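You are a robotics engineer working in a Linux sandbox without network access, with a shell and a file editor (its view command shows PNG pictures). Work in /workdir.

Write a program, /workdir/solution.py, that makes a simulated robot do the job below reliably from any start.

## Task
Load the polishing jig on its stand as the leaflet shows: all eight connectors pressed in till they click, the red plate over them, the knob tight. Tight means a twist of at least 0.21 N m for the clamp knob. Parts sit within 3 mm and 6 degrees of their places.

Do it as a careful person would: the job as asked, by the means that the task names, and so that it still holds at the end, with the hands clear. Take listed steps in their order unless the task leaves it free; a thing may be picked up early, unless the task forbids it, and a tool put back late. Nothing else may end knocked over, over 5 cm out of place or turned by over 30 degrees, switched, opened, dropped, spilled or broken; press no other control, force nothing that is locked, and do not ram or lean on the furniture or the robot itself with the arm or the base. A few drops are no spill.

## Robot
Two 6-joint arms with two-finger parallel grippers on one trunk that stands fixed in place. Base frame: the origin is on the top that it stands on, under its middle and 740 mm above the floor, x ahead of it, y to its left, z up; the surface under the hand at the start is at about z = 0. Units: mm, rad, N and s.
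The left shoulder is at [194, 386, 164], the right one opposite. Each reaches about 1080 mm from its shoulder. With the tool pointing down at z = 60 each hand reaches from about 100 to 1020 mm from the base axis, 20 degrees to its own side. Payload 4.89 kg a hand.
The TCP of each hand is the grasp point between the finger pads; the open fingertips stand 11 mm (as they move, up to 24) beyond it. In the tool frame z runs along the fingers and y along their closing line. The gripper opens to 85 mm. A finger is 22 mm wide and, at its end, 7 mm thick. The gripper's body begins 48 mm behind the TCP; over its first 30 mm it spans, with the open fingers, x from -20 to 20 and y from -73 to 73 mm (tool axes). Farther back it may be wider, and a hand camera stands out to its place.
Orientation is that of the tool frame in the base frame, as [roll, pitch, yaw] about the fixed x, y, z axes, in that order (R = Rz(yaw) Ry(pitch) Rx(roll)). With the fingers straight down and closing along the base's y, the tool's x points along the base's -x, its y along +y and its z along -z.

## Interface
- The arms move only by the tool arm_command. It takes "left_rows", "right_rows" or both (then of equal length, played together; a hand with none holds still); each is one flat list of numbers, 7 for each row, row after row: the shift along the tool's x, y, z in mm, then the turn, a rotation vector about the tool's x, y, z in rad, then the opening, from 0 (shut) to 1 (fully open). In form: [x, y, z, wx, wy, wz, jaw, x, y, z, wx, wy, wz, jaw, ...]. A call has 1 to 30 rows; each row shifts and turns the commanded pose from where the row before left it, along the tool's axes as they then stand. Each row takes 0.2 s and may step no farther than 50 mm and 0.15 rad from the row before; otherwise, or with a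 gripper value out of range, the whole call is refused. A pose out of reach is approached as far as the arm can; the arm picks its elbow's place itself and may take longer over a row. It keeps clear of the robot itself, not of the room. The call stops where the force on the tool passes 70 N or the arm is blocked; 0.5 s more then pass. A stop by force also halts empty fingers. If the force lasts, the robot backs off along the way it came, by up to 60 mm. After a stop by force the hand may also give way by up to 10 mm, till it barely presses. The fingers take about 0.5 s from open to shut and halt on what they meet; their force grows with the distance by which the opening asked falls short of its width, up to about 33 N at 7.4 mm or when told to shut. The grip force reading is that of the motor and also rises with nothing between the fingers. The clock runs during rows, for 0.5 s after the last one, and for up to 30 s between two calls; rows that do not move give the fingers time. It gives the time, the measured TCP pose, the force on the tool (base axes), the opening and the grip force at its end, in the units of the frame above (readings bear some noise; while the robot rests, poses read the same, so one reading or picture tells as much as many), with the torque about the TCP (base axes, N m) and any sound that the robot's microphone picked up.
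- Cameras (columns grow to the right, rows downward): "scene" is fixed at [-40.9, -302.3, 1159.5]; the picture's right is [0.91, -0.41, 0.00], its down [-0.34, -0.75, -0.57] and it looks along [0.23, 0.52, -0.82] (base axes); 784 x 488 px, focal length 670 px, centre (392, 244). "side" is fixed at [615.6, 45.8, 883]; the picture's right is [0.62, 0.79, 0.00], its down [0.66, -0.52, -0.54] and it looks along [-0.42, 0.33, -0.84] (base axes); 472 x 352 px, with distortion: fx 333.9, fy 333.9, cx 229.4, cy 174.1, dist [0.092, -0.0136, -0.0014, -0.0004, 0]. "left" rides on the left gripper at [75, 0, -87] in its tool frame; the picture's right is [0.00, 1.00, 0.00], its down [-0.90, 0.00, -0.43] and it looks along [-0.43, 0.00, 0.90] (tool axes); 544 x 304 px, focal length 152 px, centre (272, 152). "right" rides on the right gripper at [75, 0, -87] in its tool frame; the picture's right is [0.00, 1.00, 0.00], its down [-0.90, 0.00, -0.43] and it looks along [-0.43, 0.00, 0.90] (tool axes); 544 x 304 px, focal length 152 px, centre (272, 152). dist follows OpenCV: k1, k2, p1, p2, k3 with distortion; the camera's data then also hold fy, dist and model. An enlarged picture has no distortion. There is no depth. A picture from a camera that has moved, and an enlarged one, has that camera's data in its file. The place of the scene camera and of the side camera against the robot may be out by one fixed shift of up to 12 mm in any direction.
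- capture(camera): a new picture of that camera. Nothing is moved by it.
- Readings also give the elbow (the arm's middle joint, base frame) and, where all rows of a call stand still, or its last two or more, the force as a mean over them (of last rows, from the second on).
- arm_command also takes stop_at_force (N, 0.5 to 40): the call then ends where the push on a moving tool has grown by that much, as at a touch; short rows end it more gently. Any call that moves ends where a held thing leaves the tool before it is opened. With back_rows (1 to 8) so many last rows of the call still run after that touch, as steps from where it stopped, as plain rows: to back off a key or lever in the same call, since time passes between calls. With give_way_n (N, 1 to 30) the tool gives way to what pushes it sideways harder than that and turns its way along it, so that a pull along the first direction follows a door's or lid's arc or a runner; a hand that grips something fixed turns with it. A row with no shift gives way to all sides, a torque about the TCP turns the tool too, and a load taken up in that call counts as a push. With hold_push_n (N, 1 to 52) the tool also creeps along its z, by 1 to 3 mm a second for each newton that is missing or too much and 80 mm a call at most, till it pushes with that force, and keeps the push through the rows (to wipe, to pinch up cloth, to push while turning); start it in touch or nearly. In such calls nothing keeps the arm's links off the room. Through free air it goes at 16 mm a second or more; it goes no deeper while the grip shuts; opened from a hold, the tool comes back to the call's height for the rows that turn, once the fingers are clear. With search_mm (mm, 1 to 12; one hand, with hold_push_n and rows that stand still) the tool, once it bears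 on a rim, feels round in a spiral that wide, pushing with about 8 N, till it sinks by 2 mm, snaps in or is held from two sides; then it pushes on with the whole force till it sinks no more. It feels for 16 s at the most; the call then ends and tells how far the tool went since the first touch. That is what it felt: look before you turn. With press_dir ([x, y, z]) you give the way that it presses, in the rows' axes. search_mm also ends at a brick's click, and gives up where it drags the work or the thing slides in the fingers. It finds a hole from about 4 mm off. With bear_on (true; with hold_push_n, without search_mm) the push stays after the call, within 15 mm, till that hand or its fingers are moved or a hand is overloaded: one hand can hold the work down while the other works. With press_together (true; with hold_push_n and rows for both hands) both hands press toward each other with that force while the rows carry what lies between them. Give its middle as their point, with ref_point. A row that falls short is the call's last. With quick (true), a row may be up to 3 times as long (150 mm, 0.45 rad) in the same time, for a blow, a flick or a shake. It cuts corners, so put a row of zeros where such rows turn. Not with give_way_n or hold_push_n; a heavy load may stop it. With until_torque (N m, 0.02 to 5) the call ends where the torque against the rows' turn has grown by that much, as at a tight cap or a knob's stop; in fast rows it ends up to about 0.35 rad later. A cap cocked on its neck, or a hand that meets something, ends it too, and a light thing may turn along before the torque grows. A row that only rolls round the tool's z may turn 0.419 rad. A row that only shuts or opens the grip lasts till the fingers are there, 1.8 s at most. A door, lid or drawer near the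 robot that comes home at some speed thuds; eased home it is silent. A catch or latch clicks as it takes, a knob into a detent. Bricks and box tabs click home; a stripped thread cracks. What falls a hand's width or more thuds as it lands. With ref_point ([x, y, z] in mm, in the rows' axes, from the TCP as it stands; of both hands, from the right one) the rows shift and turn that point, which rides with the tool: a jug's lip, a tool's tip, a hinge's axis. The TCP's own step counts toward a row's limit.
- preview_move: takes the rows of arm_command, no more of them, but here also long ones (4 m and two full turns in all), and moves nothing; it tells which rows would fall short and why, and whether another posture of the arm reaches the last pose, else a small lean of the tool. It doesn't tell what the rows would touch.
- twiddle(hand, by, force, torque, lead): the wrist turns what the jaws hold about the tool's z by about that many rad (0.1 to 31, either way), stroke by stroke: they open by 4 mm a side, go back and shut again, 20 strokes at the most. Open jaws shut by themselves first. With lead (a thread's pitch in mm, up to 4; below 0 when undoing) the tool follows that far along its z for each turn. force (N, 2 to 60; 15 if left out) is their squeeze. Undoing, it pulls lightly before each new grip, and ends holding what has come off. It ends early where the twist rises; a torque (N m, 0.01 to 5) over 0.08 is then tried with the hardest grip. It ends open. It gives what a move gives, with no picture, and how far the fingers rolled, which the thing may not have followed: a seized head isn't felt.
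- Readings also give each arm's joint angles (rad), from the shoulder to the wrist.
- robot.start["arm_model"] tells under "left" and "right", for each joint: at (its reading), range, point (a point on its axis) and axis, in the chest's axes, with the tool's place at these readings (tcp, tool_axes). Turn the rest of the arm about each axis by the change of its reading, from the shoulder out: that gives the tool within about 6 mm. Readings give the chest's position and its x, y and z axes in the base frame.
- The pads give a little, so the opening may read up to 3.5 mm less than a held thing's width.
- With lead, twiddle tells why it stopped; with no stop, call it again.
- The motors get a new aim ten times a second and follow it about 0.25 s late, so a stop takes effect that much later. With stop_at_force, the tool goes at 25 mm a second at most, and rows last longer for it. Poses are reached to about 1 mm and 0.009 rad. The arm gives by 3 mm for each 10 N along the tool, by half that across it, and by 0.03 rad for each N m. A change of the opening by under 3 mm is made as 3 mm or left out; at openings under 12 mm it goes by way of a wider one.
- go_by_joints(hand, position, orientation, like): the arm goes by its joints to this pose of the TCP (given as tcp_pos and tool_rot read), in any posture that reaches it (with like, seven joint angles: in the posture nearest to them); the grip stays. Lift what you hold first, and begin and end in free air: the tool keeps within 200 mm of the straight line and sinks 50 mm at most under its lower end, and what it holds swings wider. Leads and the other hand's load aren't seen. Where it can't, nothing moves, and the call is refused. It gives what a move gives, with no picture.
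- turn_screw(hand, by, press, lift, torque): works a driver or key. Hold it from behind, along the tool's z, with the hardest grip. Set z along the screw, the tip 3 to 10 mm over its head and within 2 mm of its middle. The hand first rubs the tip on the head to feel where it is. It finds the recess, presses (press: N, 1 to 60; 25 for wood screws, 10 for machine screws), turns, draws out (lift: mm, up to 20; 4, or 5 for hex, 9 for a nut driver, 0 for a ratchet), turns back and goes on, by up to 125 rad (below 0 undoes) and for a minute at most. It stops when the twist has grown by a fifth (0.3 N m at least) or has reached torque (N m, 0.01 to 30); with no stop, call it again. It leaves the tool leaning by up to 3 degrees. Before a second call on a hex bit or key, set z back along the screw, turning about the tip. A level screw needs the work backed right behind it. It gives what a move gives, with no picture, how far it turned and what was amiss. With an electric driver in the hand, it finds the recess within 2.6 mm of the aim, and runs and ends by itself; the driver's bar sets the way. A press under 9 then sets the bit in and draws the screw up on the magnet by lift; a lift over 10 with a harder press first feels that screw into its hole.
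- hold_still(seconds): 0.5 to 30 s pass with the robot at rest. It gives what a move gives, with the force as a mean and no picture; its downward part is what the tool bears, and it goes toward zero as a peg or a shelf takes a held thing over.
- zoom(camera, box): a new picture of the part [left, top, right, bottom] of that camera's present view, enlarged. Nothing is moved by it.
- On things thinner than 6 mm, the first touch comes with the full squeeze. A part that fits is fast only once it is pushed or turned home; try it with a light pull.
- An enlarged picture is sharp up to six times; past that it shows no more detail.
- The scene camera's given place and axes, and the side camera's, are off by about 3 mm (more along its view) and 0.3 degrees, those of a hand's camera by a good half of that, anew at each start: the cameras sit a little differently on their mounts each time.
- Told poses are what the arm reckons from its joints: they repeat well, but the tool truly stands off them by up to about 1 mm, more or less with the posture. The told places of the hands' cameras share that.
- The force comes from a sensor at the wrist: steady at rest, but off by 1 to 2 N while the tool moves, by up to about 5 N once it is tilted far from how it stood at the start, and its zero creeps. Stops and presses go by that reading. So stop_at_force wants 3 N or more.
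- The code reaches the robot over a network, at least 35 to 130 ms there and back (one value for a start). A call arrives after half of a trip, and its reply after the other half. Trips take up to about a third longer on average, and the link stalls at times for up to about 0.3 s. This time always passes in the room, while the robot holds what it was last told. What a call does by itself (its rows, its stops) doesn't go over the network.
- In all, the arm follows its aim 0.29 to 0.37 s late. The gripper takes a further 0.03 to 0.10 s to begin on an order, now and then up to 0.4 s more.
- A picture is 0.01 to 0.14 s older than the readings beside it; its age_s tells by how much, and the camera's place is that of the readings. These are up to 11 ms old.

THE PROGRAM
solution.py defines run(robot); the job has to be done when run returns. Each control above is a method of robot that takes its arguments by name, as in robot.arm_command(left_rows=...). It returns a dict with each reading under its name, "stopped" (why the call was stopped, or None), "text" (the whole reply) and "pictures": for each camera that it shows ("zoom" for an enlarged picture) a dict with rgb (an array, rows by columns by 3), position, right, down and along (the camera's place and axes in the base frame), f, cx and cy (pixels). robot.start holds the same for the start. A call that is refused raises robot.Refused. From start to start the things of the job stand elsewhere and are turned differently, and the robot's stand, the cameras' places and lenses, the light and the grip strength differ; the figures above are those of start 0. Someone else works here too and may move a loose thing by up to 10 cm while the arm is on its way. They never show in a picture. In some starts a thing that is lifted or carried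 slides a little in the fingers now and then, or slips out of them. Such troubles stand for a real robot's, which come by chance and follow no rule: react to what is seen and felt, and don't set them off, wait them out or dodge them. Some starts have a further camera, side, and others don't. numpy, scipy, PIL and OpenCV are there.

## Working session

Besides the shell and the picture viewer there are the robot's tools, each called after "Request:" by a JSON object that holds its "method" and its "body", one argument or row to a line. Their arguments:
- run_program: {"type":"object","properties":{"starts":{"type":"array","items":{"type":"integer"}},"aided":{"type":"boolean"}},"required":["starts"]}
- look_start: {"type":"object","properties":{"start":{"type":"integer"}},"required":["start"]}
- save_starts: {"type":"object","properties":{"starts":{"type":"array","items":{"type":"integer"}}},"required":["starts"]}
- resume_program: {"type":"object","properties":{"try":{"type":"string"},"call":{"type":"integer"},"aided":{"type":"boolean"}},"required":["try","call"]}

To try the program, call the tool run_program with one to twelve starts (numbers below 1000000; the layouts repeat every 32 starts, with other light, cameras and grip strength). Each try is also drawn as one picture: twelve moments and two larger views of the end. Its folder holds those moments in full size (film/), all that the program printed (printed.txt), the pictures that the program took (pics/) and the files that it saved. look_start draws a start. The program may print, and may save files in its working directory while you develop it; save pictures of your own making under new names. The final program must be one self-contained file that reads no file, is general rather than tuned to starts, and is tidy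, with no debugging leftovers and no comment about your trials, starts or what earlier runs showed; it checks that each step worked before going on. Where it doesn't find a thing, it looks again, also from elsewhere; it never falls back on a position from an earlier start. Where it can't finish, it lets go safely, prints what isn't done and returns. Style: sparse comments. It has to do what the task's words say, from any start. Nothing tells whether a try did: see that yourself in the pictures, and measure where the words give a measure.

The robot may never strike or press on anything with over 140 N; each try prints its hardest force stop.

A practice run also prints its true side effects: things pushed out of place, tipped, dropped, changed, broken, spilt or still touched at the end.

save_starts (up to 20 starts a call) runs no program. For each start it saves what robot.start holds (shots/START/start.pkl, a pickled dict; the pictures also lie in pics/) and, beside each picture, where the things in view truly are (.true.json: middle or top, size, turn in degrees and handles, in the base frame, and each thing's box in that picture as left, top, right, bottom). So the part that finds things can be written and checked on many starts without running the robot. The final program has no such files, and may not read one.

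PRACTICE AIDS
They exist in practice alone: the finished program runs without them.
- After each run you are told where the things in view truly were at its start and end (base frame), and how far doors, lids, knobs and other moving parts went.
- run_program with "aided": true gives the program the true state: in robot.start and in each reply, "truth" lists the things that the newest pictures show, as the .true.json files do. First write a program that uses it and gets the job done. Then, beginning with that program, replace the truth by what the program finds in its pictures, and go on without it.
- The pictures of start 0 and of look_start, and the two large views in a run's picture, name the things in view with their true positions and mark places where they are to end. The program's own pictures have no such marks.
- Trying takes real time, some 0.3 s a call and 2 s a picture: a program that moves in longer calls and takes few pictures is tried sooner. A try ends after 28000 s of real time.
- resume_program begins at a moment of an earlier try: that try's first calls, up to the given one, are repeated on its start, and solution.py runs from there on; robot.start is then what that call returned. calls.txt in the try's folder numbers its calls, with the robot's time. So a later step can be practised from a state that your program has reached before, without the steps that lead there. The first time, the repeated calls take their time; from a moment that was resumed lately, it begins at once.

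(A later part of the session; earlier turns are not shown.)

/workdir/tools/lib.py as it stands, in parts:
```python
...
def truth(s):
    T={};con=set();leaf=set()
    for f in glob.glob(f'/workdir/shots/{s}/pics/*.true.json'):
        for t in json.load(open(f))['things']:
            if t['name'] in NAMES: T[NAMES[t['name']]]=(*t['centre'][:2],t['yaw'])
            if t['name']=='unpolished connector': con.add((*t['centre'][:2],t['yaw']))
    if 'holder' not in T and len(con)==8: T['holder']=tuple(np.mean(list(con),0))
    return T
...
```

```bash
cd /workdir && cat tools/lib.py tools/t_plan.py tools/t_right.py tools/stray_data.py tools/t_stray.py tools/mkshim.py tools/pics.py tools/lg; ls runs/018_start7; tools/ev 018_start7 | tail -32
```

```text
import sys,pickle,glob,json,time,os; sys.path.insert(0,'/workdir/tools')
for _f in sorted(glob.glob('/workdir/src/*.py')): exec(compile(open(_f).read(),_f,'exec'))
from geo import tile
np.set_printoptions(suppress=True,linewidth=200,precision=2)
NAMES={'eight-port jig':'jig','hold-down plate':'plate','clamp knob':'knob','connector holder':'holder'}
def truth(s):
    T={};con=set();leaf=set()
    for f in glob.glob(f'/workdir/shots/{s}/pics/*.true.json'):
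        for t in json.load(open(f))['things']:
            if t['name'] in NAMES: T[NAMES[t['name']]]=(*t['centre'][:2],t['yaw'])
            if t['name']=='unpolished connector': con.add((*t['centre'][:2],t['yaw']))
    if 'holder' not in T and len(con)==8: T['holder']=tuple(np.mean(list(con),0))
    return T
def draw(v,shape,T,others=(),sc=1,im=None):
    e=Edges(v,shape,T,others,.8); im=cv2.resize(v.rgb,None,fx=sc,fy=sc) if im is None else im
    if not len(e.points): return im
    o,c=e.peaks()
    for p,k,oo in zip(e.pixels,c,o): cv2.circle(im,tuple(np.round((p*sc-.5)*8).astype(int)),6,(255,255,0) if k and abs(oo)<1.2 else (255,0,255),-1,cv2.LINE_AA,3)
    return im
def shots(run):
    out=[]
    with open(glob.glob(f'/workdir/runs/{run}*')[0]+'/shots.pkl','rb') as f:
        while True:
            try: out.append(pickle.load(f))
            except EOFError: return out
def sview(c): return View(c,c['frame'])
def note(*a): pass
def true_held(*a): return ''
import sys; sys.path.insert(0,'/workdir/tools')
from lib import *
st=pickle.load(open('/workdir/out/stands.pkl','rb'))
class R: pass
Hand.can_work=lambda h,t,p:h.posture(t)[0]>176+.4*max(0,71-t[2,3]) and h.posture(t)[2]>135; Hand.keep_off=lambda *a:None
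for s in map(int,sys.argv[1:]) if sys.argv[1:] else range(32):
    r=R(); r.start=pickle.load(open(f'/workdir/shots/{s}/start.pkl','rb')); T=truth(s); t=time.time()
    j=Job(r); j.room[:]=200
    j.where['stand']=upright(*((250,470) if norm(np.array(st[s][:2])-[250,470])<25 else st[s][:2]),0,3*PI/4 if s in(4,14,17) else PI/2)
    for k,v in T.items(): j.where[k]=upright(*v[:2],0,np.radians(v[2]))
    out=[]
    def show(p): 
        if p is None: return 'NONE'
        c=cheapest(p.hand,[p.source],[p.target]); return f"{p.hand.name[0]}{'' if p.target.key is None else p.target.key}:{angles_of(p.source.grip.holds[c[-1]])[1]:+.2f}{'*' if c[-1]>12 else ''}/{c[0]:.2f}"
    def carry(name,seat,base):
        g=GRIPS[name]; B=j.where[base]@seat
        p=j.plan([Site(j,g,j.where[name],j.things(name))],[Site(j,g,B,j.things(name))]); j.where[name]=B; out.append(name[0].upper()+show(p))
    carry('jig',pose([0,0,22]),'stand')
    j.ports=EIGHT if os.environ.get('NC') else ()
    for _ in range(8-len(j.ports)):
        grip,holder,jig=GRIPS['connector'],j.where['holder'],j.where['jig']
        sources=[Site(j,grip,holder@pose([*SOCKETS[k],SOCKET_FLOOR]),[*j.things('holder'),(holder_with(without(j.sockets,k)),holder)],k) for k in j.sockets]
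        targets=[Site(j,grip,jig@pose([*PORTS[k],PORT_FLOOR]),j.things(),k) for k in EIGHT if k not in j.ports]
        targets.sort(key=lambda x:-x.least())
        p=next((p for x in targets if (p:=j.plan(sources,[x]))),None); out.append(show(p))
        if p is None: break
        j.sockets=without(j.sockets,p.source.key); j.ports=tuple(sorted({*j.ports,p.target.key}))
    carry('plate',pose([0,0,33]),'jig'); carry('knob',pose([0,0,63.5]),'jig')
    print(s,*out,round(time.time()-t),flush=True)
from stray_data import *
class R: pass
Hand.can_work=lambda h,t,p:h.posture(t)[0]>176+.4*max(0,71-t[2,3]) and h.posture(t)[2]>135; Hand.keep_off=lambda *a:None
RES=pickle.load(open('/workdir/out/strayfit.pkl','rb')); S=strays()
def job_for(k):
    r=S[k]; sts=[]
    with open(f"/workdir/runs/{r['run']}/states.pkl",'rb') as f:
        while True:
            try: sts.append(pickle.load(f))
            except EOFError: break
    start,st=sts[-1]; rb=R(); rb.start=start
    j=Job(rb); j.bare=st['job']['bare']; j.where=dict(r['where']); j.sockets=r['sockets']; j.ports=r['ports']
    for t in r['all']:
        if NAMES.get(t['name']) in('plate','knob'): j.where[NAMES[t['name']]]=upright(*t['centre'][:2],0)
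    j.map_room(); j.overlook=lambda *a:None; W=sview(r['W']); j.scene=lambda:W
    return j
class Stop(Exception): pass
def run_case(j,T):
    j.strays=[T]; t0=time.time()
    if standing(T):
        try: p=j.plan_connector(); return f'standing {p.source.key} {time.time()-t0:.1f}s'
        except Failed: return 'standing NONE'
    got=[]
    plan=Job.plan
    def spy(*a):
        p=plan(j,*a)
        if p: got.append(p); raise Stop
    j.plan=spy
    try: j.right_stray(T)
    except Stop: pass
    del j.plan
    if not got: return 'NONE'
    p=got[0]; c=cheapest(p.hand,[p.source],[p.target]); a=p.source.T@p.grasp; b=p.target.T@p.spin@p.grasp
    return f"{'RAISE' if p.source.grip is RAISING else 'MOVE' if p.source.grip is MOVING else 'ENDS'} {p.hand.name} hold {c[-1]} cost {c[0]:.2f} leans {angles_of(a)[1]:.2f} {angles_of(b)[1]:.2f} at {b[:3,3]} post {np.array(p.hand.posture(b))} {time.time()-t0:.1f}s"
if __name__=='__main__':
  for e in RES:
    j=job_for(e['k']); T=settled(e['T'],j.things())
    print(e['k'],'z err %.1f'%(apply(T,[0,0,27.5])[2]-S[e['k']]['truth']['centre'][2]),run_case(j,T),flush=True)
from lib import *
def strays():
    out=[]
    for d in sorted(glob.glob('/workdir/runs/*/strays.pkl')):
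        run=d.split('/')[3]
        S=None
        with open(d,'rb') as f:
            while True:
                try: r=pickle.load(f)
                except EOFError: break
                if S is None:
                    S=[]
                    with open(os.path.dirname(d)+'/shots.pkl','rb') as g:
                        while True:
                            try: S.append(pickle.load(g))
                            except EOFError: break
                r['run']=run; r['W']=S[r['wide']]; r['V']=[S[i] for i in r['views']]
                out.append(r)
    return out
if __name__=='__main__':
    ims=[]
    for k,r in enumerate(strays()):
        t=r['truth']; print(k,r['run'],r['lost'][:3,3],{a:b for a,b in t.items() if a not in('name','box')},len(r['V']))
        row=[cv2.resize(c['rgb'],(408,228),interpolation=cv2.INTER_AREA) for c in [r['W']]+r['V']]
        while len(row)<4: row.append(row[0]*0)
        im=np.hstack(row); cv2.putText(im,str(k),(4,20),0,.7,(255,255,0),2); ims.append(im)
    print([c['rgb'].shape for c in r['V']],r['W']['rgb'].shape)
    for j in range(0,len(ims),6): cv2.imwrite(f'/workdir/out/strays{j//6}.png',np.vstack(ims[j:j+6])[...,::-1])
from stray_data import *
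old={};ims=[];RES=[]
for k,r in enumerate(strays()):
    t=r['truth']; w=r['where']
    things=[(jig_with(r['ports']) if n=='jig' else holder_with(r['sockets']) if n=='holder' else PARTS[n].shape,T) for n,T in w.items()]
    con=[w['holder']@pose([*SOCKETS[i],SOCKET_FLOOR]) for i in r['sockets']]+[w['jig']@PORT_SEATS[i].T for i in r['ports']]+old.setdefault(r['run'],[])
    def V(c): return View(c,c['frame'],[(gripper(round(c['w'])),c['tcp']@SIDEWAYS)])
    t0=time.time()
    b=OddBlue(V(r['W']),con,things).blobs(); mid=(w['holder'][:3,3]+w['jig'][:3,3])/2
    b=b[np.argsort(norm(b-mid,axis=1))]
    near=b[np.argmin(norm(b[:,:2]-t['centre'][:2],axis=1))]
    if k==15: print(k,b[:4]); continue
    sights=[OddBlue(V(c),con,things) for c in r['V']]
    f=fit_stray(sights,near); T=f.T
    print(k,'blobs',len(b),'first',b[0,:2],'near',near[:2],'| err',apply(T,[0,0,27.5])-t['centre'],'tilt %.0f/%d'%(np.degrees(np.arccos(T[2,2])),t['tilt']),'yaw %.0f/%d'%(np.degrees(yaw_of(T)),t['yaw']),'roll %.0f'%np.degrees(np.arctan2(T[2,1],-T[2,0])),'sc %.2f'%f.score,f.count,'%.1fs'%(time.time()-t0),flush=True)
    if tilt_of(T)>.2 or T[2,3]<8: old[r['run']].append(T)
    RES.append(dict(k=k,T=T,r={a:r[a] for a in('where','sockets','ports','run')}))
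    row=[]
    for s in sights:
        im=s.view.rgb.copy(); d=beyond(s.view,s.pixels.reshape(-1,2),T).reshape(304,544); im[np.abs(d)<.2]=(255,255,0)
        c=s.view.project(apply(T,[0,0,27.5])); row.append(cv2.getRectSubPix(im,(200,200),tuple(map(float,c))))
    ims.append(np.hstack(row))
while len(ims)%3: ims.append(ims[0]*0)
cv2.imwrite('/workdir/out/strayfit.png',np.vstack([np.hstack(ims[i:i+3]) for i in range(0,len(ims),3)])[...,::-1])
pickle.dump(RES,open('/workdir/out/strayfit.pkl','wb'))
"""mkshim.py START [state.pkl]: writes shim.py for resume_program"""
import sys,pickle,base64,zlib
def write(start,state,body):
    start=dict(start); start['pictures']={k:{**v,'rgb':v['rgb'][:0]} for k,v in start['pictures'].items()}
    for k,v in start['pictures'].items(): v['shape']=(304,544,3)
    blob=base64.b64encode(zlib.compress(pickle.dumps((start,state),protocol=4))).decode()
    open('/workdir/shim.py','w').write(f'''

def run(robot):
    import base64, zlib
    start, state = _pk.loads(zlib.decompress(base64.b64decode("{blob}")))
    for v in start['pictures'].values(): v['rgb'] = np.zeros(v['shape'], np.uint8)
    class P:
        Refused = robot.Refused
        def __getattr__(s, k): return getattr(robot, k)
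    p = P(); p.start = start
    job = Job(p)
    for k, v in state['job'].items(): setattr(job, k, v)
    job.map_room()
    now = robot.hold_still(seconds=0.5)
    for h in job.hands:
        h.read(now); h.aim = h.tcp
        for k, v in state[h.name].items(): setattr(h, k, v)
    job.active = next((h for h in job.hands if h.name == state['active']), None)
    try:
        {body}
    except Failed as e: print('Not done:', e)
    finally: note('REAL', _time.time() - _T0)
''')
"""pics.py RUN n n n ... : tiles shots"""
from lib import *
S=shots(sys.argv[1]+'/../'+sys.argv[1]) if 0 else None
S=[]
with open(f'/workdir/runs/{sys.argv[1]}/shots.pkl','rb') as f:
    while True:
        try: S.append(pickle.load(f))
        except EOFError: break
ims=[]
for n in map(int,sys.argv[2:]):
    im=S[n]['rgb'].copy(); cv2.putText(im,str(n),(4,20),0,.7,(255,255,0),2); ims.append(im)
while len(ims)%3: ims.append(ims[0]*0)
cv2.imwrite('/workdir/out/t.png',np.vstack([np.hstack(ims[i:i+3]) for i in range(0,len(ims),3)])[...,::-1])
#!/bin/bash
# lg RUN: the log without readings and routine lines
grep -v '^\. ' /workdir/runs/$1*/log.txt | grep -v "FOUND\|preview\|out of reach\|STEP\|{'heard': 'snap'}\|twist\|undo" | cut -c1-${2:-150}
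calls.txt
film
film.png
log.txt
pics
printed.txt
shots.pkl
solution.py
states.pkl
285:STEP load_connector 356.9
288:PLAN left 2 3 -> 6 1 hold 0 lean 0.0 cost 0.13 0.11
299:  gripped 8.8 [-0.1 0.0 40.9 y-90.1 t0.2]
306:  in hand connector 32 [-0.20 0.16 -0.08 -0.06 0.78 -0.00] 0.77 57 true [-0.16 0.38 0.28] yaw 0 tilt 0
318:  pressed 0.0 0.0 left [-0.01 -0.12 3.82] []
323:  pressed on [0.09 0.08 0.12] ['snap']
327:STEP load_connector 409.9
328:PLAN left 3 0 -> 5 2 hold 13 lean 0.26 cost 0.15 0.14
338:  gripped 8.0 [-11.7 0.0 40.6 y-0.2 t15.1]
345:  in hand connector 35 [1.01 -0.48 0.25 0.07 0.54 0.02] 0.77 61 true [1.04 -0.29 0.63] yaw 0 tilt 1
357:  pressed 0.0 0.0 left [-0.20 0.09 -0.43] ['snap']
361:STEP load_plate 452.7
369:PLAN left None 14 -> None 8 hold 0 lean 0.0 cost 0.0 0.01
382:  gripped 26.9 [-0.0 0.0 32.1 y-150.1 t0.4]
387:  in hand plate 40 [-0.24 -0.07 0.20 -0.03 0.33 -0.22] 0.94 161 true [0.43 -0.56 1.16] yaw 45 tilt 0
407:  pressed 0.0 0.0 left [0.43 0.37 0.39] []
413:STEP load_knob 508.9
931:SETBACK load_knob neither arm can bring the knob to its place
933:STEP load_knob 559.1
1434:SETBACK load_knob neither arm can bring the knob to its place
1436:STEP load_knob 591.1
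1937:SETBACK load_knob neither arm can bring the knob to its place
1939:STEP load_knob 623.3
2440:SETBACK load_knob neither arm can bring the knob to its place
2442:STEP load_knob 655.2
2943:SETBACK load_knob neither arm can bring the knob to its place
2945:STEP load_knob 687.4
3446:SETBACK load_knob neither arm can bring the knob to its place
3448:STEP load_knob 719.9
3949:SETBACK load_knob neither arm can bring the knob to its place
3951:STEP load_knob 752.5
4452:SETBACK load_knob neither arm can bring the knob to its place
```

```bash
cd /workdir && sed -n 413,440p runs/018_start7/log.txt | cut -c1-420; echo; sed -n 413,931p runs/018_start7/log.txt | grep preview | cut -c1-400 | sed 's/.*t[0-9.]*\]//' | sed 's/[0-9.]\+/N/g' | sort | uniq -c | sort -rn | head; sed -n 900,931p runs/018_start7/log.txt | cut -c1-250; grep FOUND runs/018_start7/log.txt | head -8
```

```text
STEP load_knob 508.9
. 512.6 l [460.2 552.3 299.4] f [-1.00 0.00 0.20] tq [-0.02 -0.14 0.03] w 38.1 
. 513.7 l [460.1 552.2 299.6] f [-0.94 0.11 0.37] tq [-0.02 -0.12 0.03] w 38.1 
. 514.8 l [460.1 552.2 299.5] f [-0.93 0.10 0.39] tq [-0.03 -0.13 0.02] w 38.1 
  match knob 43 [343.0 492.6 0.0 y0.0 t0.0] sc 0.10 n 18
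. 516.5 l [403.0 578.0 299.7] f [-0.20 0.20 0.20] tq [-0.01 -0.03 0.02] w 38.1 
. 517.6 l [403.2 578.0 299.7] f [-0.28 0.31 0.06] tq [-0.03 -0.03 0.01] w 38.1 
. 518.7 l [403.2 578.0 299.7] f [-0.28 0.31 0.05] tq [-0.03 -0.02 0.02] w 38.1 
  match knob 45 [352.0 489.6 0.0 y0.0 t0.0] sc 0.05 n 21
. 519.9 l [403.2 578.0 299.7] f [-0.27 0.34 0.09] tq [-0.04 -0.02 0.01] w 38.1 
  match knob 46 [310.1 488.4 0.0 y0.0 t0.0] sc 0.00 n 10
. 522.0 l [514.8 577.4 300.4] f [-0.90 0.70 0.80] tq [-0.11 -0.13 0.01] w 38.1 
. 523.1 l [514.5 577.5 300.5] f [-0.87 0.62 0.64] tq [-0.10 -0.10 0.01] w 38.1 
. 526.4 l [349.2 394.1 299.6] f [-0.70 0.50 0.10] tq [-0.07 -0.09 0.00] w 38.1 
. 528.1 l [348.9 394.0 299.6] f [-0.64 0.53 0.14] tq [-0.09 -0.07 0.00] w 84.8 
. 529.1 l [348.9 394.0 299.6] f [-0.62 0.54 0.13] tq [-0.08 -0.08 0.00] w 84.8 
. 530.7 l [343.3 358.0 299.8] f [-0.30 0.70 0.10] tq [-0.11 -0.03 0.00] w 84.8 
. 531.7 l [343.3 358.1 299.9] f [-0.42 0.78 0.05] tq [-0.13 -0.07 0.00] w 84.8 
. 532.9 l [343.3 358.1 299.9] f [-0.43 0.78 0.08] tq [-0.11 -0.05 -0.01] w 84.8 
  match knob 50 [198.7 389.4 0.0 y0.0 t0.0] sc 0.86 n 90
FOUND knob [198.7 389.4 0.0 y0.0 t0.0]
    preview left [201.1 380.5 135.5 y-75.0 t37.2] 8 left hand would fall short: row 10, 11 (row 10: the arm would meet the robot's body; short by 16.0 mm and 0.0 rad; another posture of the arm reaches the last pose)
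    preview left [201.1 380.5 135.5 y-75.0 t37.2] 8 left hand would fall short: row 10, 11 (row 10: the arm would meet the robot's body; short by 16.0 mm and 0.0 rad; another posture of the arm reaches the last pose)
    preview left [201.1 380.5 135.5 y-75.0 t37.2] 8 left hand would fall short: row 10, 11 (row 10: the arm would meet the robot's body; short by 16.0 mm and 0.0 rad; another posture of the arm reaches the last pose)
  out of reach left None 19 12 [216.2 -0.24 153.1 -2.17 222.1]
    preview left [204.4 387.9 136.1 y165.0 t22.9] 5 left hand would fall short: row 5, 6, 7, 8 (row 5: the arm would meet the robot's body; short by 42.0 mm and 0.0 rad; another posture of the arm reaches the last pose)
    preview left [204.4 387.9 136.1 y165.0 t22.9] 5 left hand would fall short: row 5, 6, 7, 8 (row 5: the arm would meet the robot's body; short by 42.0 mm and 0.0 rad; another posture of the arm reaches the last pose)
    preview left [204.4 387.9 136.1 y165.0 t22.9] 5 left hand would fall short: row 5, 6, 7, 8 (row 5: the arm would meet the robot's body; short by 43.0 mm and 0.0 rad; another posture of the arm reaches the last pose)

     57  N right hand would fall short: row N, N, N, N, N, N (row N: the arm would meet the other arm; short by N mm and N rad; another posture of the arm reaches the last pose)
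     48  N right hand would fall short: row N, N, N, N, N, N, N (row N: the arm would meet the other arm; short by N mm and N rad; no clear posture reaches the last pose from here)
     39  N right hand would fall short: row N, N, N, N, N, N, N (row N: the arm would meet the other arm; short by N mm and N rad; another posture of the arm reaches the last pose)
     16  N right hand would fall short: row N, N, N, N, N, N, N (row N: the arm would meet the other arm; short by N mm and N rad; no clear posture reaches the last pose from here; it does with the tool turned by [N, N, N] rad about the base axes
     14  N left hand would fall short: row N, N, N, N (row N: the arm would meet the robot's body; short by N mm and N rad; no clear posture reaches the last pose from here; it does with the tool turned by [-N, N, N] rad about the base axes)
     13  N left hand would fall short: row N, N, N, N (row N: the arm would meet the robot's body; short by N mm and N rad; no clear posture reaches the last pose from here; it does with the tool turned by [N, N, N] rad about the base axes)
     12  N right hand would fall short: row N, N, N, N, N, N, N (row N: the arm would meet the other arm; short by N mm and N rad; no clear posture reaches the last pose from here; it does with the tool turned by [N, N, N] rad about the base ax
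     11  N right hand would fall short: row N, N, N, N, N, N (row N: the arm would meet the other arm; short by N mm and N rad; no clear posture reaches the last pose from here)
      9  N right hand would fall short: row N, N, N, N, N, N, N (row N: the arm would meet the other arm; short by N mm and N rad; no clear posture reaches the last pose from here; it does with the tool turned by [N, N, N] rad about the base axes)
      9  N right hand would fall short: row N, N, N, N, N (row N: the arm would meet the other arm; short by N mm and N rad; another posture of the arm reaches the last pose)
  out of reach right None 7 6 [826.6 1.21 746.5 0.93 328.4]
    preview right [295.5 421.3 135.8 y164.8 t17.2] 14 right hand would fall short: row 11, 12, 13, 14, 15, 16, 17 (row 11: the arm would meet the other arm; short by 62.0 mm and 0.07 rad; no clear posture reaches the last pose from here)
  out of reach right None 5 6 [865.7 1.23 786.5 1.49 343.6]
    preview right [193.6 386.5 136.1 y-150.0 t22.9] 14 right hand would fall short: row 11, 12, 13, 14, 15, 16, 17 (row 11: the arm would meet the other arm; short by 31.0 mm and 0.017 rad; no clear posture reaches the last pose from here)
  out of reach right None 14 8 [749.2 1.33 656.1 0.76 224.8]
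    preview right [193.6 386.5 136.1 y30.0 t22.9] 14 right hand would fall short: row 11, 12, 13, 14, 15, 16, 17 (row 11: the arm would meet the other arm; short by 39.0 mm and 0.192 rad; no clear posture reaches the last pose from here)
  out of reach right None 2 7 [749.2 1.33 656.1 -2.38 224.8]
    preview right [295.4 420.2 135.8 y179.8 t17.2] 14 right hand would fall short: row 11, 12, 13, 14, 15, 16, 17 (row 11: the arm would meet the other arm; short by 50.0 mm and 0.035 rad; no clear posture reaches the last pose from here)
  out of reach right None 6 6 [845.6 1.22 765.6 1.21 335.6]
    preview right [189.9 387.0 135.5 y15.0 t37.2] 14 right hand would fall short: row 11, 12, 13, 14, 15, 16, 17 (row 11: the arm would meet the other arm; short by 45.0 mm and 0.192 rad; no clear posture reaches the last pose from here)
  out of reach right None 1 11 [757.5 1.41 662.6 -2.08 192.4]
    preview right [189.9 387.0 135.5 y-165.0 t37.2] 14 right hand would fall short: row 11, 12, 13, 14, 15, 16, 17 (row 11: the arm would meet the other arm; short by 36.0 mm and 0.035 rad; no clear posture reaches the last pose from here)
  out of reach right None 13 12 [757.5 1.41 662.6 1.06 192.4]
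    preview right [194.6 393.6 136.1 y-45.0 t22.9] 14 right hand would fall short: row 10, 11, 12, 13, 14, 15, 16, 17 (row 10: the arm would meet the other arm; short by 46.0 mm and 0.14 rad; no clear posture reaches the last pose from here)
  out of reach right None 21 7 [872.6 1.34 782.8 -0.98 253.0]
    preview right [194.6 393.6 136.1 y135.0 t22.9] 14 right hand would fall short: row 11, 12, 13, 14, 15, 16, 17 (row 11: the arm would meet the other arm; short by 48.0 mm and 0.087 rad; no clear posture reaches the last pose from here)
  out of reach right None 9 8 [872.6 1.34 782.8 2.16 253.0]
    preview right [193.0 387.9 136.1 y15.0 t22.9] 14 right hand would fall short: row 11, 12, 13, 14, 15, 16, 17 (row 11: the arm would meet the other arm; short by 36.0 mm and 0.157 rad; no clear posture reaches the last pose from here)
  out of reach right None 1 7 [773.1 1.35 678.5 -2.09 233.6]
    preview right [193.0 387.9 136.1 y-165.0 t22.9] 14 right hand would fall short: row 11, 12, 13, 14, 15, 16, 17 (row 11: the arm would meet the other arm; short by 38.0 mm and 0.017 rad; no clear posture reaches the last pose from here)
  out of reach right None 13 8 [773.1 1.35 678.5 1.05 233.6]
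    preview right [191.7 387.5 136.0 y15.0 t28.6] 14 right hand would fall short: row 11, 12, 13, 14, 15, 16, 17 (row 11: the arm would meet the other arm; short by 41.0 mm and 0.175 rad; no clear posture reaches the last pose from here)
  out of reach right None 1 9 [766.1 1.37 671.2 -2.08 218.8]
    preview right [191.7 387.5 136.0 y-165.0 t28.6] 14 right hand would fall short: row 11, 12, 13, 14, 15, 16, 17 (row 11: the arm would meet the other arm; short by 37.0 mm and 0.017 rad; no clear posture reaches the last pose from here)
  out of reach right None 13 10 [766.1 1.37 671.2 1.06 218.8]
    preview right [190.8 394.0 135.5 y-30.0 t37.2] 14 right hand would fall short: row 9, 10, 11, 12, 13, 14, 15, 16, 17 (row 9: the arm would meet the other arm; short by 24.0 mm and 0.087 rad; no clear posture reaches the last pose from here)
  out of reach right None 22 11 [877.0 1.41 785.1 -1.12 222.1]
    preview right [193.6 392.4 136.1 y150.0 t22.9] 14 right hand would fall short: row 11, 12, 13, 14, 15, 16, 17 (row 11: the arm would meet the other arm; short by 41.0 mm and 0.07 rad; no clear posture reaches the last pose from here)
  out of reach right None 10 8 [850.5 1.35 758.2 1.90 253.0]
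    preview right [190.8 394.0 135.5 y150.0 t37.2] 14 right hand would fall short: row 11, 12, 13, 14, 15, 16, 17 (row 11: the arm would meet the other arm; short by 51.0 mm and 0.087 rad; no clear posture reaches the last pose from here)
  out of reach right None 10 12 [877.0 1.41 785.1 2.02 222.1]
SETBACK load_knob neither arm can bring the knob to its place
FOUND stand [299.2 419.8 0.7 y89.9 t0.0]
FOUND jig [153.4 671.3 0.9 y146.1 t0.0]
FOUND holder [234.3 241.2 0.9 y94.1 t0.0]
FOUND plate [427.3 506.3 0.7 y12.6 t0.0]
FOUND knob [198.7 389.4 0.0 y0.0 t0.0]
FOUND knob [198.8 389.4 0.0 y0.0 t0.0]
FOUND knob [198.7 389.4 0.0 y0.0 t0.0]
FOUND knob [198.5 389.4 0.0 y0.0 t0.0]
```

View /workdir/runs/018_start7/film.png

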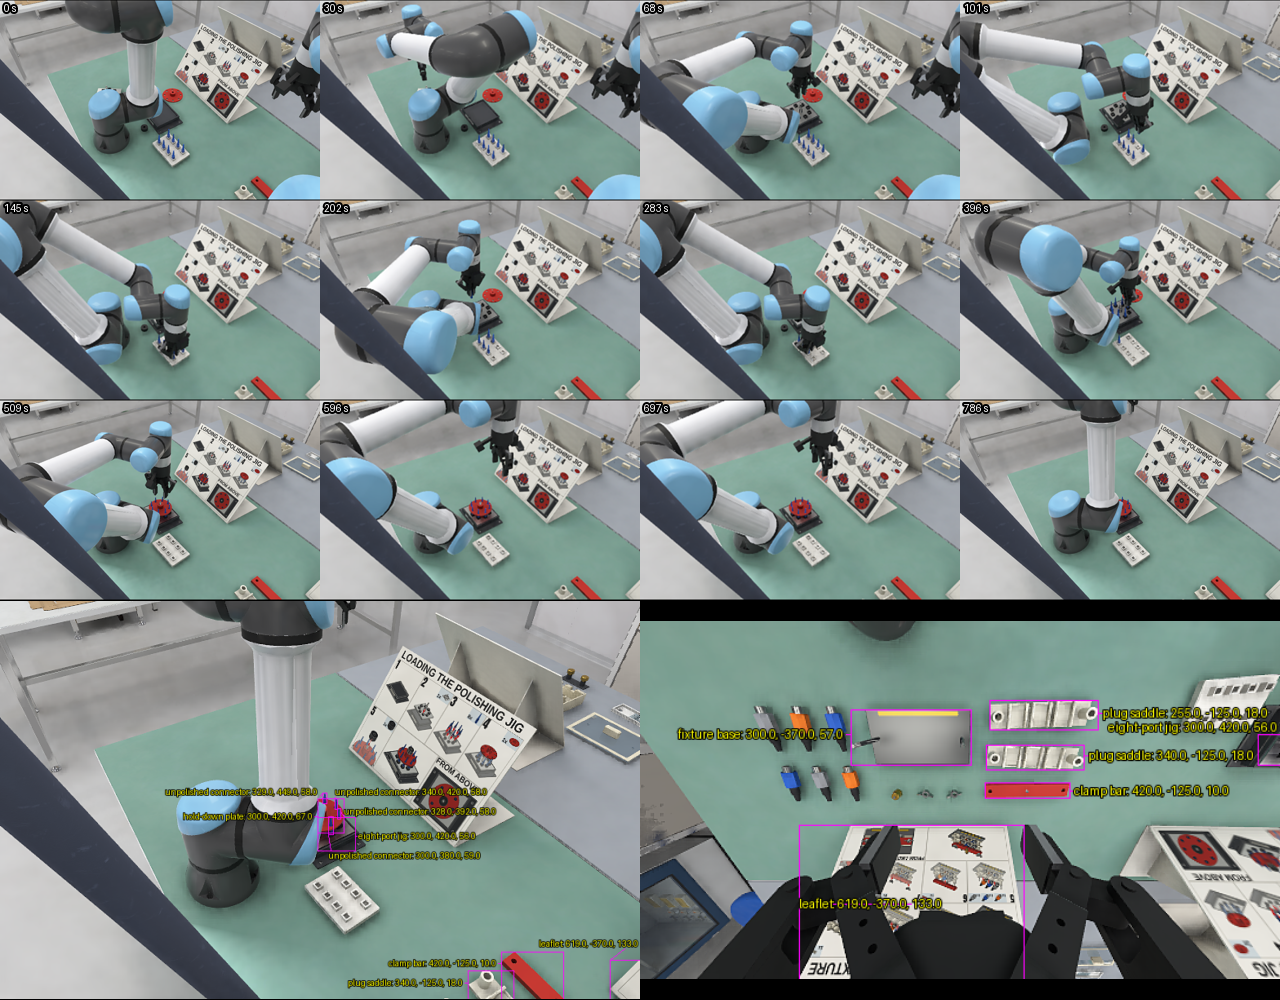

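```bash
cd /workdir && for r in 015_start7 016_start7 017_start7; do echo $r; grep -E "FOUND knob|^PLAN.*None|SETBACK|STEP load_knob" runs/$r/log.txt | tail -5 | cut -c1-200; done; cd tools; python3 -c "
from lib import *
st=pickle.load(open('/workdir/out/stands.pkl','rb'))
for s in range(32):
    T=truth(s); r=pickle.load(open(f'/workdir/shots/{s}/start.pkl','rb'))
    print(s,'stand',np.round(st[s][:2]),{k:(round(v[0]),round(v[1]),round(min(np.hypot(v[0]-60,abs(v[1])-420),999))) for k,v in T.items()})
"; cd ..; sed -n 413,931p runs/018_start7/log.txt | grep -E "out of reach left" | cut -c1-100
```

```text
015_start7
PLAN left None 13 -> None 1 lean 0.0 cost 0.02 0.03
PLAN left None 14 -> None 20 lean 0.0 cost 0.0 0.01
STEP load_knob 586.1
FOUND knob [198.4 389.1 0.0 y0.0 t0.0]
016_start7
PLAN left None 13 -> None 13 lean 0.0 cost 0.02 0.02
PLAN left None 14 -> None 8 lean 0.0 cost 0.0 0.01
017_start7
PLAN left None 13 -> None 13 hold 0 lean 0.0 cost 0.02 0.02
SETBACK load_connector the connector slipped out of the fingers
0 stand [300 320] {'jig': (283, 603, 288), 'plate': (423, 372, 366), 'knob': (434, 262, 406), 'holder': (170, 234, 216)}
1 stand [300 -80] {'jig': (194, 74, 371), 'plate': (443, -192, 446), 'knob': (293, -190, 327), 'holder': (274, -298, 246)}
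2 stand [250 470] {'jig': (134, 728, 317), 'plate': (325, 661, 358), 'knob': (397, 436, 337), 'holder': (349, 289, 317)}
3 stand [250 470] {'jig': (228, 702, 328), 'plate': (374, 670, 401), 'knob': (299, 577, 286), 'holder': (313, 234, 314)}
4 stand [ 198 -198] {'jig': (83, -99, 322), 'plate': (76, 109, 311), 'knob': (296, -160, 351), 'holder': (247, -376, 192)}
5 stand [250 470] {'jig': (226, 643, 278), 'plate': (378, 643, 388), 'knob': (407, 264, 380), 'holder': (307, 271, 288)}
6 stand [250 570] {'jig': (99, 830, 412), 'plate': (279, 792, 432), 'knob': (281, 671, 334), 'holder': (310, 332, 265)}
7 stand [300 420] {'jig': (153, 672, 269), 'plate': (428, 507, 378), 'knob': (199, 389, 142), 'holder': (235, 241, 250)}
8 stand [300 420] {'jig': (242, 696, 331), 'plate': (501, 689, 517), 'knob': (324, 550, 294), 'holder': (260, 260, 256)}
9 stand [250 470] {'jig': (149, 631, 229), 'plate': (376, 679, 409), 'knob': (364, 479, 310), 'holder': (231, 306, 206)}
10 stand [250 470] {'jig': (192, 647, 263), 'plate': (390, 744, 462), 'knob': (329, 461, 272), 'holder': (269, 241, 275)}
11 stand [250 570] {'jig': (340, 725, 414), 'plate': (134, 695, 285), 'knob': (349, 282, 320), 'holder': (220, 330, 184)}
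12 stand [300 420] {'jig': (168, 638, 243), 'plate': (343, 596, 333), 'knob': (298, 268, 282), 'holder': (177, 259, 199)}
13 stand [300 420] {'jig': (231, 611, 256), 'plate': (373, 637, 381), 'knob': (436, 415, 376), 'holder': (279, 208, 305)}
14 stand [ 198 -198] {'jig': (18, -180, 244), 'plate': (87, 78, 343), 'knob': (253, -146, 335), 'holder': (388, -317, 344)}
15 stand [250 470] {'jig': (316, 668, 356), 'plate': (366, 502, 317), 'knob': (343, 373, 287), 'holder': (353, 248, 340)}
16 stand [300 420] {'jig': (147, 633, 230), 'plate': (370, 547, 335), 'knob': (293, 92, 402), 'holder': (162, 176, 264)}
17 stand [ 198 -198] {'jig': (12, -264, 163), 'plate': (97, 151, 272), 'knob': (398, -409, 338), 'holder': (415, -268, 386)}
18 stand [300 -80] {'jig': (292, 196, 322), 'plate': (420, -113, 473), 'knob': (144, -305, 142), 'holder': (320, -306, 284)}
19 stand [300 420] {'jig': (171, 625, 233), 'plate': (398, 629, 397), 'knob': (311, 193, 338), 'holder': (198, 229, 236)}
20 stand [300 420] {'jig': (158, 697, 294), 'plate': (410, 665, 427), 'knob': (260, 547, 237), 'holder': (179, 291, 175)}
21 stand [300 320] {'jig': (249, 553, 231), 'plate': (416, 442, 357), 'knob': (288, 170, 338), 'holder': (180, 152, 294)}
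22 stand [250 470] {'jig': (117, 663, 250), 'plate': (310, 632, 328), 'knob': (394, 342, 343), 'holder': (288, 241, 290)}
23 stand [250 470] {'jig': (136, 677, 268), 'plate': (343, 656, 368), 'knob': (375, 389, 317), 'holder': (355, 265, 333)}
24 stand [250 570] {'jig': (54, 738, 318), 'plate': (326, 779, 447), 'knob': (400, 492, 348), 'holder': (342, 348, 291)}
25 stand [300 420] {'jig': (215, 683, 305), 'plate': (405, 562, 373), 'knob': (188, 334, 154), 'holder': (307, 241, 305)}
26 stand [250 470] {'jig': (260, 726, 366), 'plate': (372, 538, 334), 'knob': (243, 574, 239), 'holder': (288, 297, 259)}
27 stand [250 570] {'jig': (131, 699, 288), 'plate': (311, 789, 446), 'knob': (404, 654, 416), 'holder': (280, 382, 223)}
28 stand [250 570] {'jig': (100, 625, 209), 'plate': (244, 794, 417), 'knob': (418, 476, 362), 'holder': (226, 390, 168)}
29 stand [300 420] {'jig': (434, 539, 392), 'plate': (319, 724, 399), 'knob': (317, 535, 282), 'holder': (267, 182, 315)}
30 stand [300 420] {'jig': (358, 670, 389), 'plate': (434, 369, 377), 'knob': (409, 250, 388), 'holder': (212, 205, 263)}
31 stand [250 470] {'jig': (151, 614, 214), 'plate': (334, 679, 377), 'knob': (358, 527, 317), 'holder': (270, 303, 240)}
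  out of reach left None 19 12 [216.2 -0.24 153.1 -2.17 222.1]
  out of reach left None 11 7 [201.5 0.35 161.9 0.57 253.0]
  out of reach left None 13 9 [220.0 0.55 181.2 0.26 242.4]
  out of reach left None 7 11 [216.2 -0.24 153.1 0.97 222.1]
  out of reach left None 12 7 [199.9 0.46 163.5 0.43 253.0]
  out of reach left None 19 10 [183.0 -0.09 128.6 -1.97 242.4]
  out of reach left None 14 9 [207.8 0.70 173.6 0.15 242.4]
  out of reach left None 18 12 [189.5 -0.32 122.7 -1.96 222.1]
  out of reach left None 13 7 [193.4 0.59 161.3 0.30 253.0]
  out of reach left None 6 11 [189.5 -0.32 122.7 1.18 222.1]
  out of reach left None 7 9 [183.0 -0.09 128.6 1.18 242.4]
  out of reach left None 14 7 [182.1 0.72 155.6 0.18 253.0]
  out of reach left None 11 5 [171.7 0.43 141.3 0.67 261.0]
  out of reach left None 19 8 [159.1 0.04 114.7 -1.81 253.0]
  out of reach left None 12 5 [170.3 0.52 143.2 0.51 261.0]
  out of reach left None 18 10 [157.9 -0.13 103.4 -1.72 242.4]
  out of reach left None 7 7 [159.1 0.04 114.7 1.33 253.0]
  out of reach left None 13 5 [164.6 0.63 142.2 0.35 261.0]
  out of reach left None 6 9 [157.9 -0.13 103.4 1.42 242.4]
  out of reach left None 17 12 [156.3 -0.36 86.8 -1.70 222.1]
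  out of reach left None 15 7 [165.8 0.87 147.4 0.08 253.0]
  out of reach left None 22 4 [136.4 0.48 119.2 -2.15 266.5]
  out of reach left None 5 11 [156.3 -0.36 86.8 1.44 222.1]
  out of reach left None 14 5 [154.5 0.75 138.8 0.22 261.0]
  out of reach left None 19 6 [133.8 0.20 104.3 -1.63 261.0]
  out of reach left None 18 8 [135.4 0.02 94.7 -1.54 252.0]
  out of reach left None 6 7 [135.4 0.02 94.7 1.60 252.0]
  out of reach left None 7 5 [133.8 0.20 104.3 1.51 261.0]
  out of reach left None 11 3 [138.8 0.54 123.0 0.79 266.5]
  out of reach left None 10 3 [136.4 0.48 119.2 0.99 266.5]
  out of reach left None 12 3 [137.6 0.61 125.0 0.60 266.5]
  out of reach left None 15 5 [139.8 0.88 133.9 0.09 261.0]
  out of reach left None 5 9 [125.8 -0.13 76.0 1.72 235.5]
  out of reach left None 13 3 [132.8 0.70 125.4 0.43 266.5]
  out of reach left None 17 10 [125.8 -0.13 76.0 -1.43 235.5]
  out of reach left None 6 5 [112.2 0.22 91.1 1.80 254.4]
  out of reach left None 4 11 [114.4 -0.35 47.8 1.78 209.5]
  out of reach left None 14 3 [124.4 0.79 124.4 0.27 266.5]
  out of reach left None 18 6 [112.2 0.22 91.1 -1.34 254.4]
  out of reach left None 16 12 [114.4 -0.35 47.8 -1.36 209.5]
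  out of reach left None 15 3 [112.2 0.91 123.0 0.12 266.5]
```

```bash
cd /workdir && for r in 015_start18 017_start18 015_start7; do echo $r; cat runs/$r/printed.txt | tail -3;  sed -n '/STEP load_knob/,$p' runs/$r/log.txt | grep -v '^\. ' | grep -v twist | cut -c1-250 | head -30; done
```

```text
015_start18
STEP load_knob 496.0
  match knob 52 [144.1 -306.0 0.0 y0.0 t0.0] sc 0.94 n 90
FOUND knob [144.1 -306.0 0.0 y0.0 t0.0]
    preview left [144.1 -306.0 135.2 y105.0 t0.0] 19 left hand would fall short: row 18, 19, 20, 21, 22 (row 18: the arm would meet the other arm; short by 75.0 mm and 0.087 rad; no clear posture reaches the last pose from here)
  out of reach left None 7 0.0 [718.2 -1.27 627.5 0.04]
    preview left [144.1 -306.0 135.2 y120.0 t0.0] 19 left hand would fall short: row 18, 19, 20, 21, 22 (row 18: the arm would meet the other arm; short by 75.0 mm and 0.087 rad; no clear posture reaches the last pose from here)
  out of reach left None 8 0.0 [718.2 -1.27 627.5 -0.22]
    preview left [144.1 -306.0 135.2 y90.0 t0.0] 19 left hand would fall short: row 18, 19, 20, 21, 22 (row 18: the arm would meet the other arm; short by 75.0 mm and 0.105 rad; another posture of the arm reaches the last pose)
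    preview left [144.1 -306.0 135.2 y90.0 t0.0] 19 left hand would fall short: row 18, 19, 20, 21, 22 (row 18: the arm would meet the other arm; short by 73.0 mm and 0.105 rad; another posture of the arm reaches the last pose)
    preview left [144.1 -306.0 135.2 y90.0 t0.0] 19 left hand would fall short: row 18, 19, 20, 21, 22 (row 18: the arm would meet the other arm; short by 75.0 mm and 0.105 rad; another posture of the arm reaches the last pose)
  out of reach left None 6 0.0 [718.2 -1.27 627.5 0.30]
    preview left [144.1 -306.0 135.2 y135.0 t0.0] 19 left hand would fall short: row 18, 19, 20, 21, 22 (row 18: the arm would meet the other arm; short by 75.0 mm and 0.087 rad; no clear posture reaches the last pose from here)
  out of reach left None 9 0.0 [718.2 -1.27 627.5 -0.49]
    preview left [144.1 -306.0 135.2 y75.0 t0.0] 19 left hand would fall short: row 18, 19, 20, 21, 22 (row 18: the arm would meet the other arm; short by 75.0 mm and 0.105 rad; another posture of the arm reaches the last pose)
    preview left [144.1 -306.0 135.2 y75.0 t0.0] 19 left hand would fall short: row 18, 19, 20, 21, 22 (row 18: the arm would meet the other arm; short by 75.0 mm and 0.105 rad; another posture of the arm reaches the last pose)
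    preview left [144.1 -306.0 135.2 y75.0 t0.0] 19 left hand would fall short: row 18, 19, 20, 21, 22 (row 18: the arm would meet the other arm; short by 75.0 mm and 0.105 rad; another posture of the arm reaches the last pose)
  out of reach left None 5 0.0 [718.2 -1.27 627.5 0.56]
    preview left [144.1 -306.0 135.2 y150.0 t0.0] 19 left hand would fall short: row 18, 19, 20, 21, 22 (row 18: the arm would meet the other arm; short by 75.0 mm and 0.07 rad; no clear posture reaches the last pose from here)
  out of reach left None 10 0.0 [718.2 -1.27 627.5 -0.75]
    preview left [144.1 -306.0 135.2 y60.0 t0.0] 19 left hand would fall short: row 18, 19, 20, 21, 22 (row 18: the arm would meet the other arm; short by 76.0 mm and 0.122 rad; another posture of the arm reaches the last pose)
    preview left [144.1 -306.0 135.2 y60.0 t0.0] 19 left hand would fall short: row 18, 19, 20, 21, 22 (row 18: the arm would meet the other arm; short by 76.0 mm and 0.122 rad; another posture of the arm reaches the last pose)
    preview left [144.1 -306.0 135.2 y60.0 t0.0] 19 left hand would fall short: row 18, 19, 20, 21, 22 (row 18: the arm would meet the other arm; short by 75.0 mm and 0.122 rad; another posture of the arm reaches the last pose)
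  out of reach left None 4 0.0 [718.2 -1.27 627.5 0.82]
    preview left [144.1 -306.0 135.2 y165.0 t0.0] 19 left hand would fall short: row 18, 19, 20, 21, 22 (row 18: the arm would meet the other arm; short by 75.0 mm and 0.07 rad; no clear posture reaches the last pose from here)
  out of reach left None 11 0.0 [718.2 -1.27 627.5 -1.01]
    preview left [144.1 -306.0 135.2 y45.0 t0.0] 19 left hand would fall short: row 18, 19, 20, 21, 22 (row 18: the arm would meet the other arm; short by 73.0 mm and 0.122 rad; another posture of the arm reaches the last pose)
    preview left [144.1 -306.0 135.2 y45.0 t0.0] 19 left hand would fall short: row 18, 19, 20, 21, 22 (row 18: the arm would meet the other arm; short by 73.0 mm and 0.122 rad; another posture of the arm reaches the last pose)
    preview left [144.1 -306.0 135.2 y45.0 t0.0] 19 left hand would fall short: row 18, 19, 20, 21, 22 (row 18: the arm would meet the other arm; short by 73.0 mm and 0.122 rad; another posture of the arm reaches the last pose)
  out of reach left None 3 0.0 [718.2 -1.27 627.5 1.09]
    preview left [144.1 -306.0 135.2 y180.0 t0.0] 19 left hand would fall short: row 18, 19, 20, 21, 22 (row 18: the arm would meet the other arm; short by 75.0 mm and 0.07 rad; no clear posture reaches the last pose from here)
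017_start18
Not done: the connector doesn't go into its place
015_start7
Not done: neither arm can bring the knob to its place
STEP load_knob 586.1
  match knob 56 [348.8 494.7 0.0 y0.0 t0.0] sc 0.22 n 19
  match knob 59 [350.8 489.8 0.0 y0.0 t0.0] sc 0.12 n 20
  match knob 60 [282.0 488.4 0.0 y0.0 t0.0] sc 0.00 n 17
  match knob 63 [198.4 389.1 0.0 y0.0 t0.0] sc 0.86 n 90
FOUND knob [198.4 389.1 0.0 y0.0 t0.0]
    preview right [299.9 419.6 135.2 y-120.3 t0.0] 22 right hand would fall short: row 21, 22, 23, 24, 25 (row 21: the arm would meet the other arm; short by 138.0 mm and 0.122 rad; another posture of the arm reaches the last pose)
    preview right [299.9 419.6 135.2 y-120.3 t0.0] 22 right hand would fall short: row 21, 22, 23, 24, 25 (row 21: the arm would meet the other arm; short by 138.0 mm and 0.122 rad; another posture of the arm reaches the last pose)
    preview right [299.9 419.6 135.2 y-120.3 t0.0] 22 right hand would fall short: row 21, 22, 23, 24, 25 (row 21: the arm would meet the other arm; short by 138.0 mm and 0.122 rad; another posture of the arm reaches the last pose)
  out of reach right None 22 0.0 [862.8 1.14 786.6 0.10]
    preview right [299.9 419.6 135.2 y-105.3 t0.0] 22 right hand would fall short: row 21, 22, 23, 24, 25 (row 21: the arm would meet the other arm; short by 138.0 mm and 0.14 rad; another posture of the arm reaches the last pose)
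    preview right [299.9 419.6 135.2 y-105.3 t0.0] 22 right hand would fall short: row 21, 22, 23, 24, 25 (row 21: the arm would meet the other arm; short by 138.0 mm and 0.14 rad; another posture of the arm reaches the last pose)
    preview right [299.9 419.6 135.2 y-105.3 t0.0] 22 right hand would fall short: row 21, 22, 23, 24, 25 (row 21: the arm would meet the other arm; short by 138.0 mm and 0.14 rad; another posture of the arm reaches the last pose)
  out of reach right None 23 0.0 [862.8 1.14 786.6 -0.16]
    preview right [299.9 419.6 135.2 y-135.3 t0.0] 22 right hand would fall short: row 21, 22, 23, 24, 25 (row 21: the arm would meet the other arm; short by 138.0 mm and 0.122 rad; another posture of the arm reaches the last pose)
    preview right [299.9 419.6 135.2 y-135.3 t0.0] 22 right hand would fall short: row 21, 22, 23, 24, 25 (row 21: the arm would meet the other arm; short by 138.0 mm and 0.122 rad; another posture of the arm reaches the last pose)
    preview right [299.9 419.6 135.2 y-135.3 t0.0] 22 right hand would fall short: row 21, 22, 23, 24, 25 (row 21: the arm would meet the other arm; short by 138.0 mm and 0.122 rad; another posture of the arm reaches the last pose)
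  out of reach right None 21 0.0 [862.8 1.14 786.6 0.36]
    preview right [299.9 419.6 135.2 y-90.3 t0.0] 22 right hand would fall short: row 21, 22, 23, 24, 25 (row 21: the arm would meet the other arm; short by 138.0 mm and 0.14 rad; another posture of the arm reaches the last pose)
    preview right [299.9 419.6 135.2 y-90.3 t0.0] 22 right hand would fall short: row 21, 22, 23, 24, 25 (row 21: the arm would meet the other arm; short by 138.0 mm and 0.14 rad; another posture of the arm reaches the last pose)
    preview right [299.9 419.6 135.2 y-90.3 t0.0] 22 right hand would fall short: row 21, 22, 23, 24, 25 (row 21: the arm would meet the other arm; short by 138.0 mm and 0.14 rad; another posture of the arm reaches the last pose)
  out of reach right None 0 0.0 [862.8 1.14 786.6 -0.43]
    preview right [299.9 419.6 135.2 y-150.3 t0.0] 22 right hand would fall short: row 21, 22, 23, 24, 25 (row 21: the arm would meet the other arm; short by 138.0 mm and 0.105 rad; another posture of the arm reaches the last pose)
    preview right [299.9 419.6 135.2 y-150.3 t0.0] 22 right hand would fall short: row 21, 22, 23, 24, 25 (row 21: the arm would meet the other arm; short by 138.0 mm and 0.105 rad; another posture of the arm reaches the last pose)
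    preview right [299.9 419.6 135.2 y-150.3 t0.0] 22 right hand would fall short: row 21, 22, 23, 24, 25 (row 21: the arm would meet the other arm; short by 138.0 mm and 0.105 rad; another posture of the arm reaches the last pose)
  out of reach right None 20 0.0 [862.8 1.14 786.6 0.62]
    preview right [299.9 419.6 135.2 y-75.3 t0.0] 22 right hand would fall short: row 21, 22, 23, 24, 25 (row 21: the arm would meet the other arm; short by 138.0 mm and 0.157 rad; another posture of the arm reaches the last pose)
    preview right [299.9 419.6 135.2 y-75.3 t0.0] 22 right hand would fall short: row 21, 22, 23, 24, 25 (row 21: the arm would meet the other arm; short by 138.0 mm and 0.157 rad; another posture of the arm reaches the last pose)
    preview right [299.9 419.6 135.2 y-75.3 t0.0] 22 right hand would fall short: row 21, 22, 23, 24, 25 (row 21: the arm would meet the other arm; short by 138.0 mm and 0.157 rad; another posture of the arm reaches the last pose)
  out of reach right None 1 0.0 [862.8 1.14 786.6 -0.69]
```

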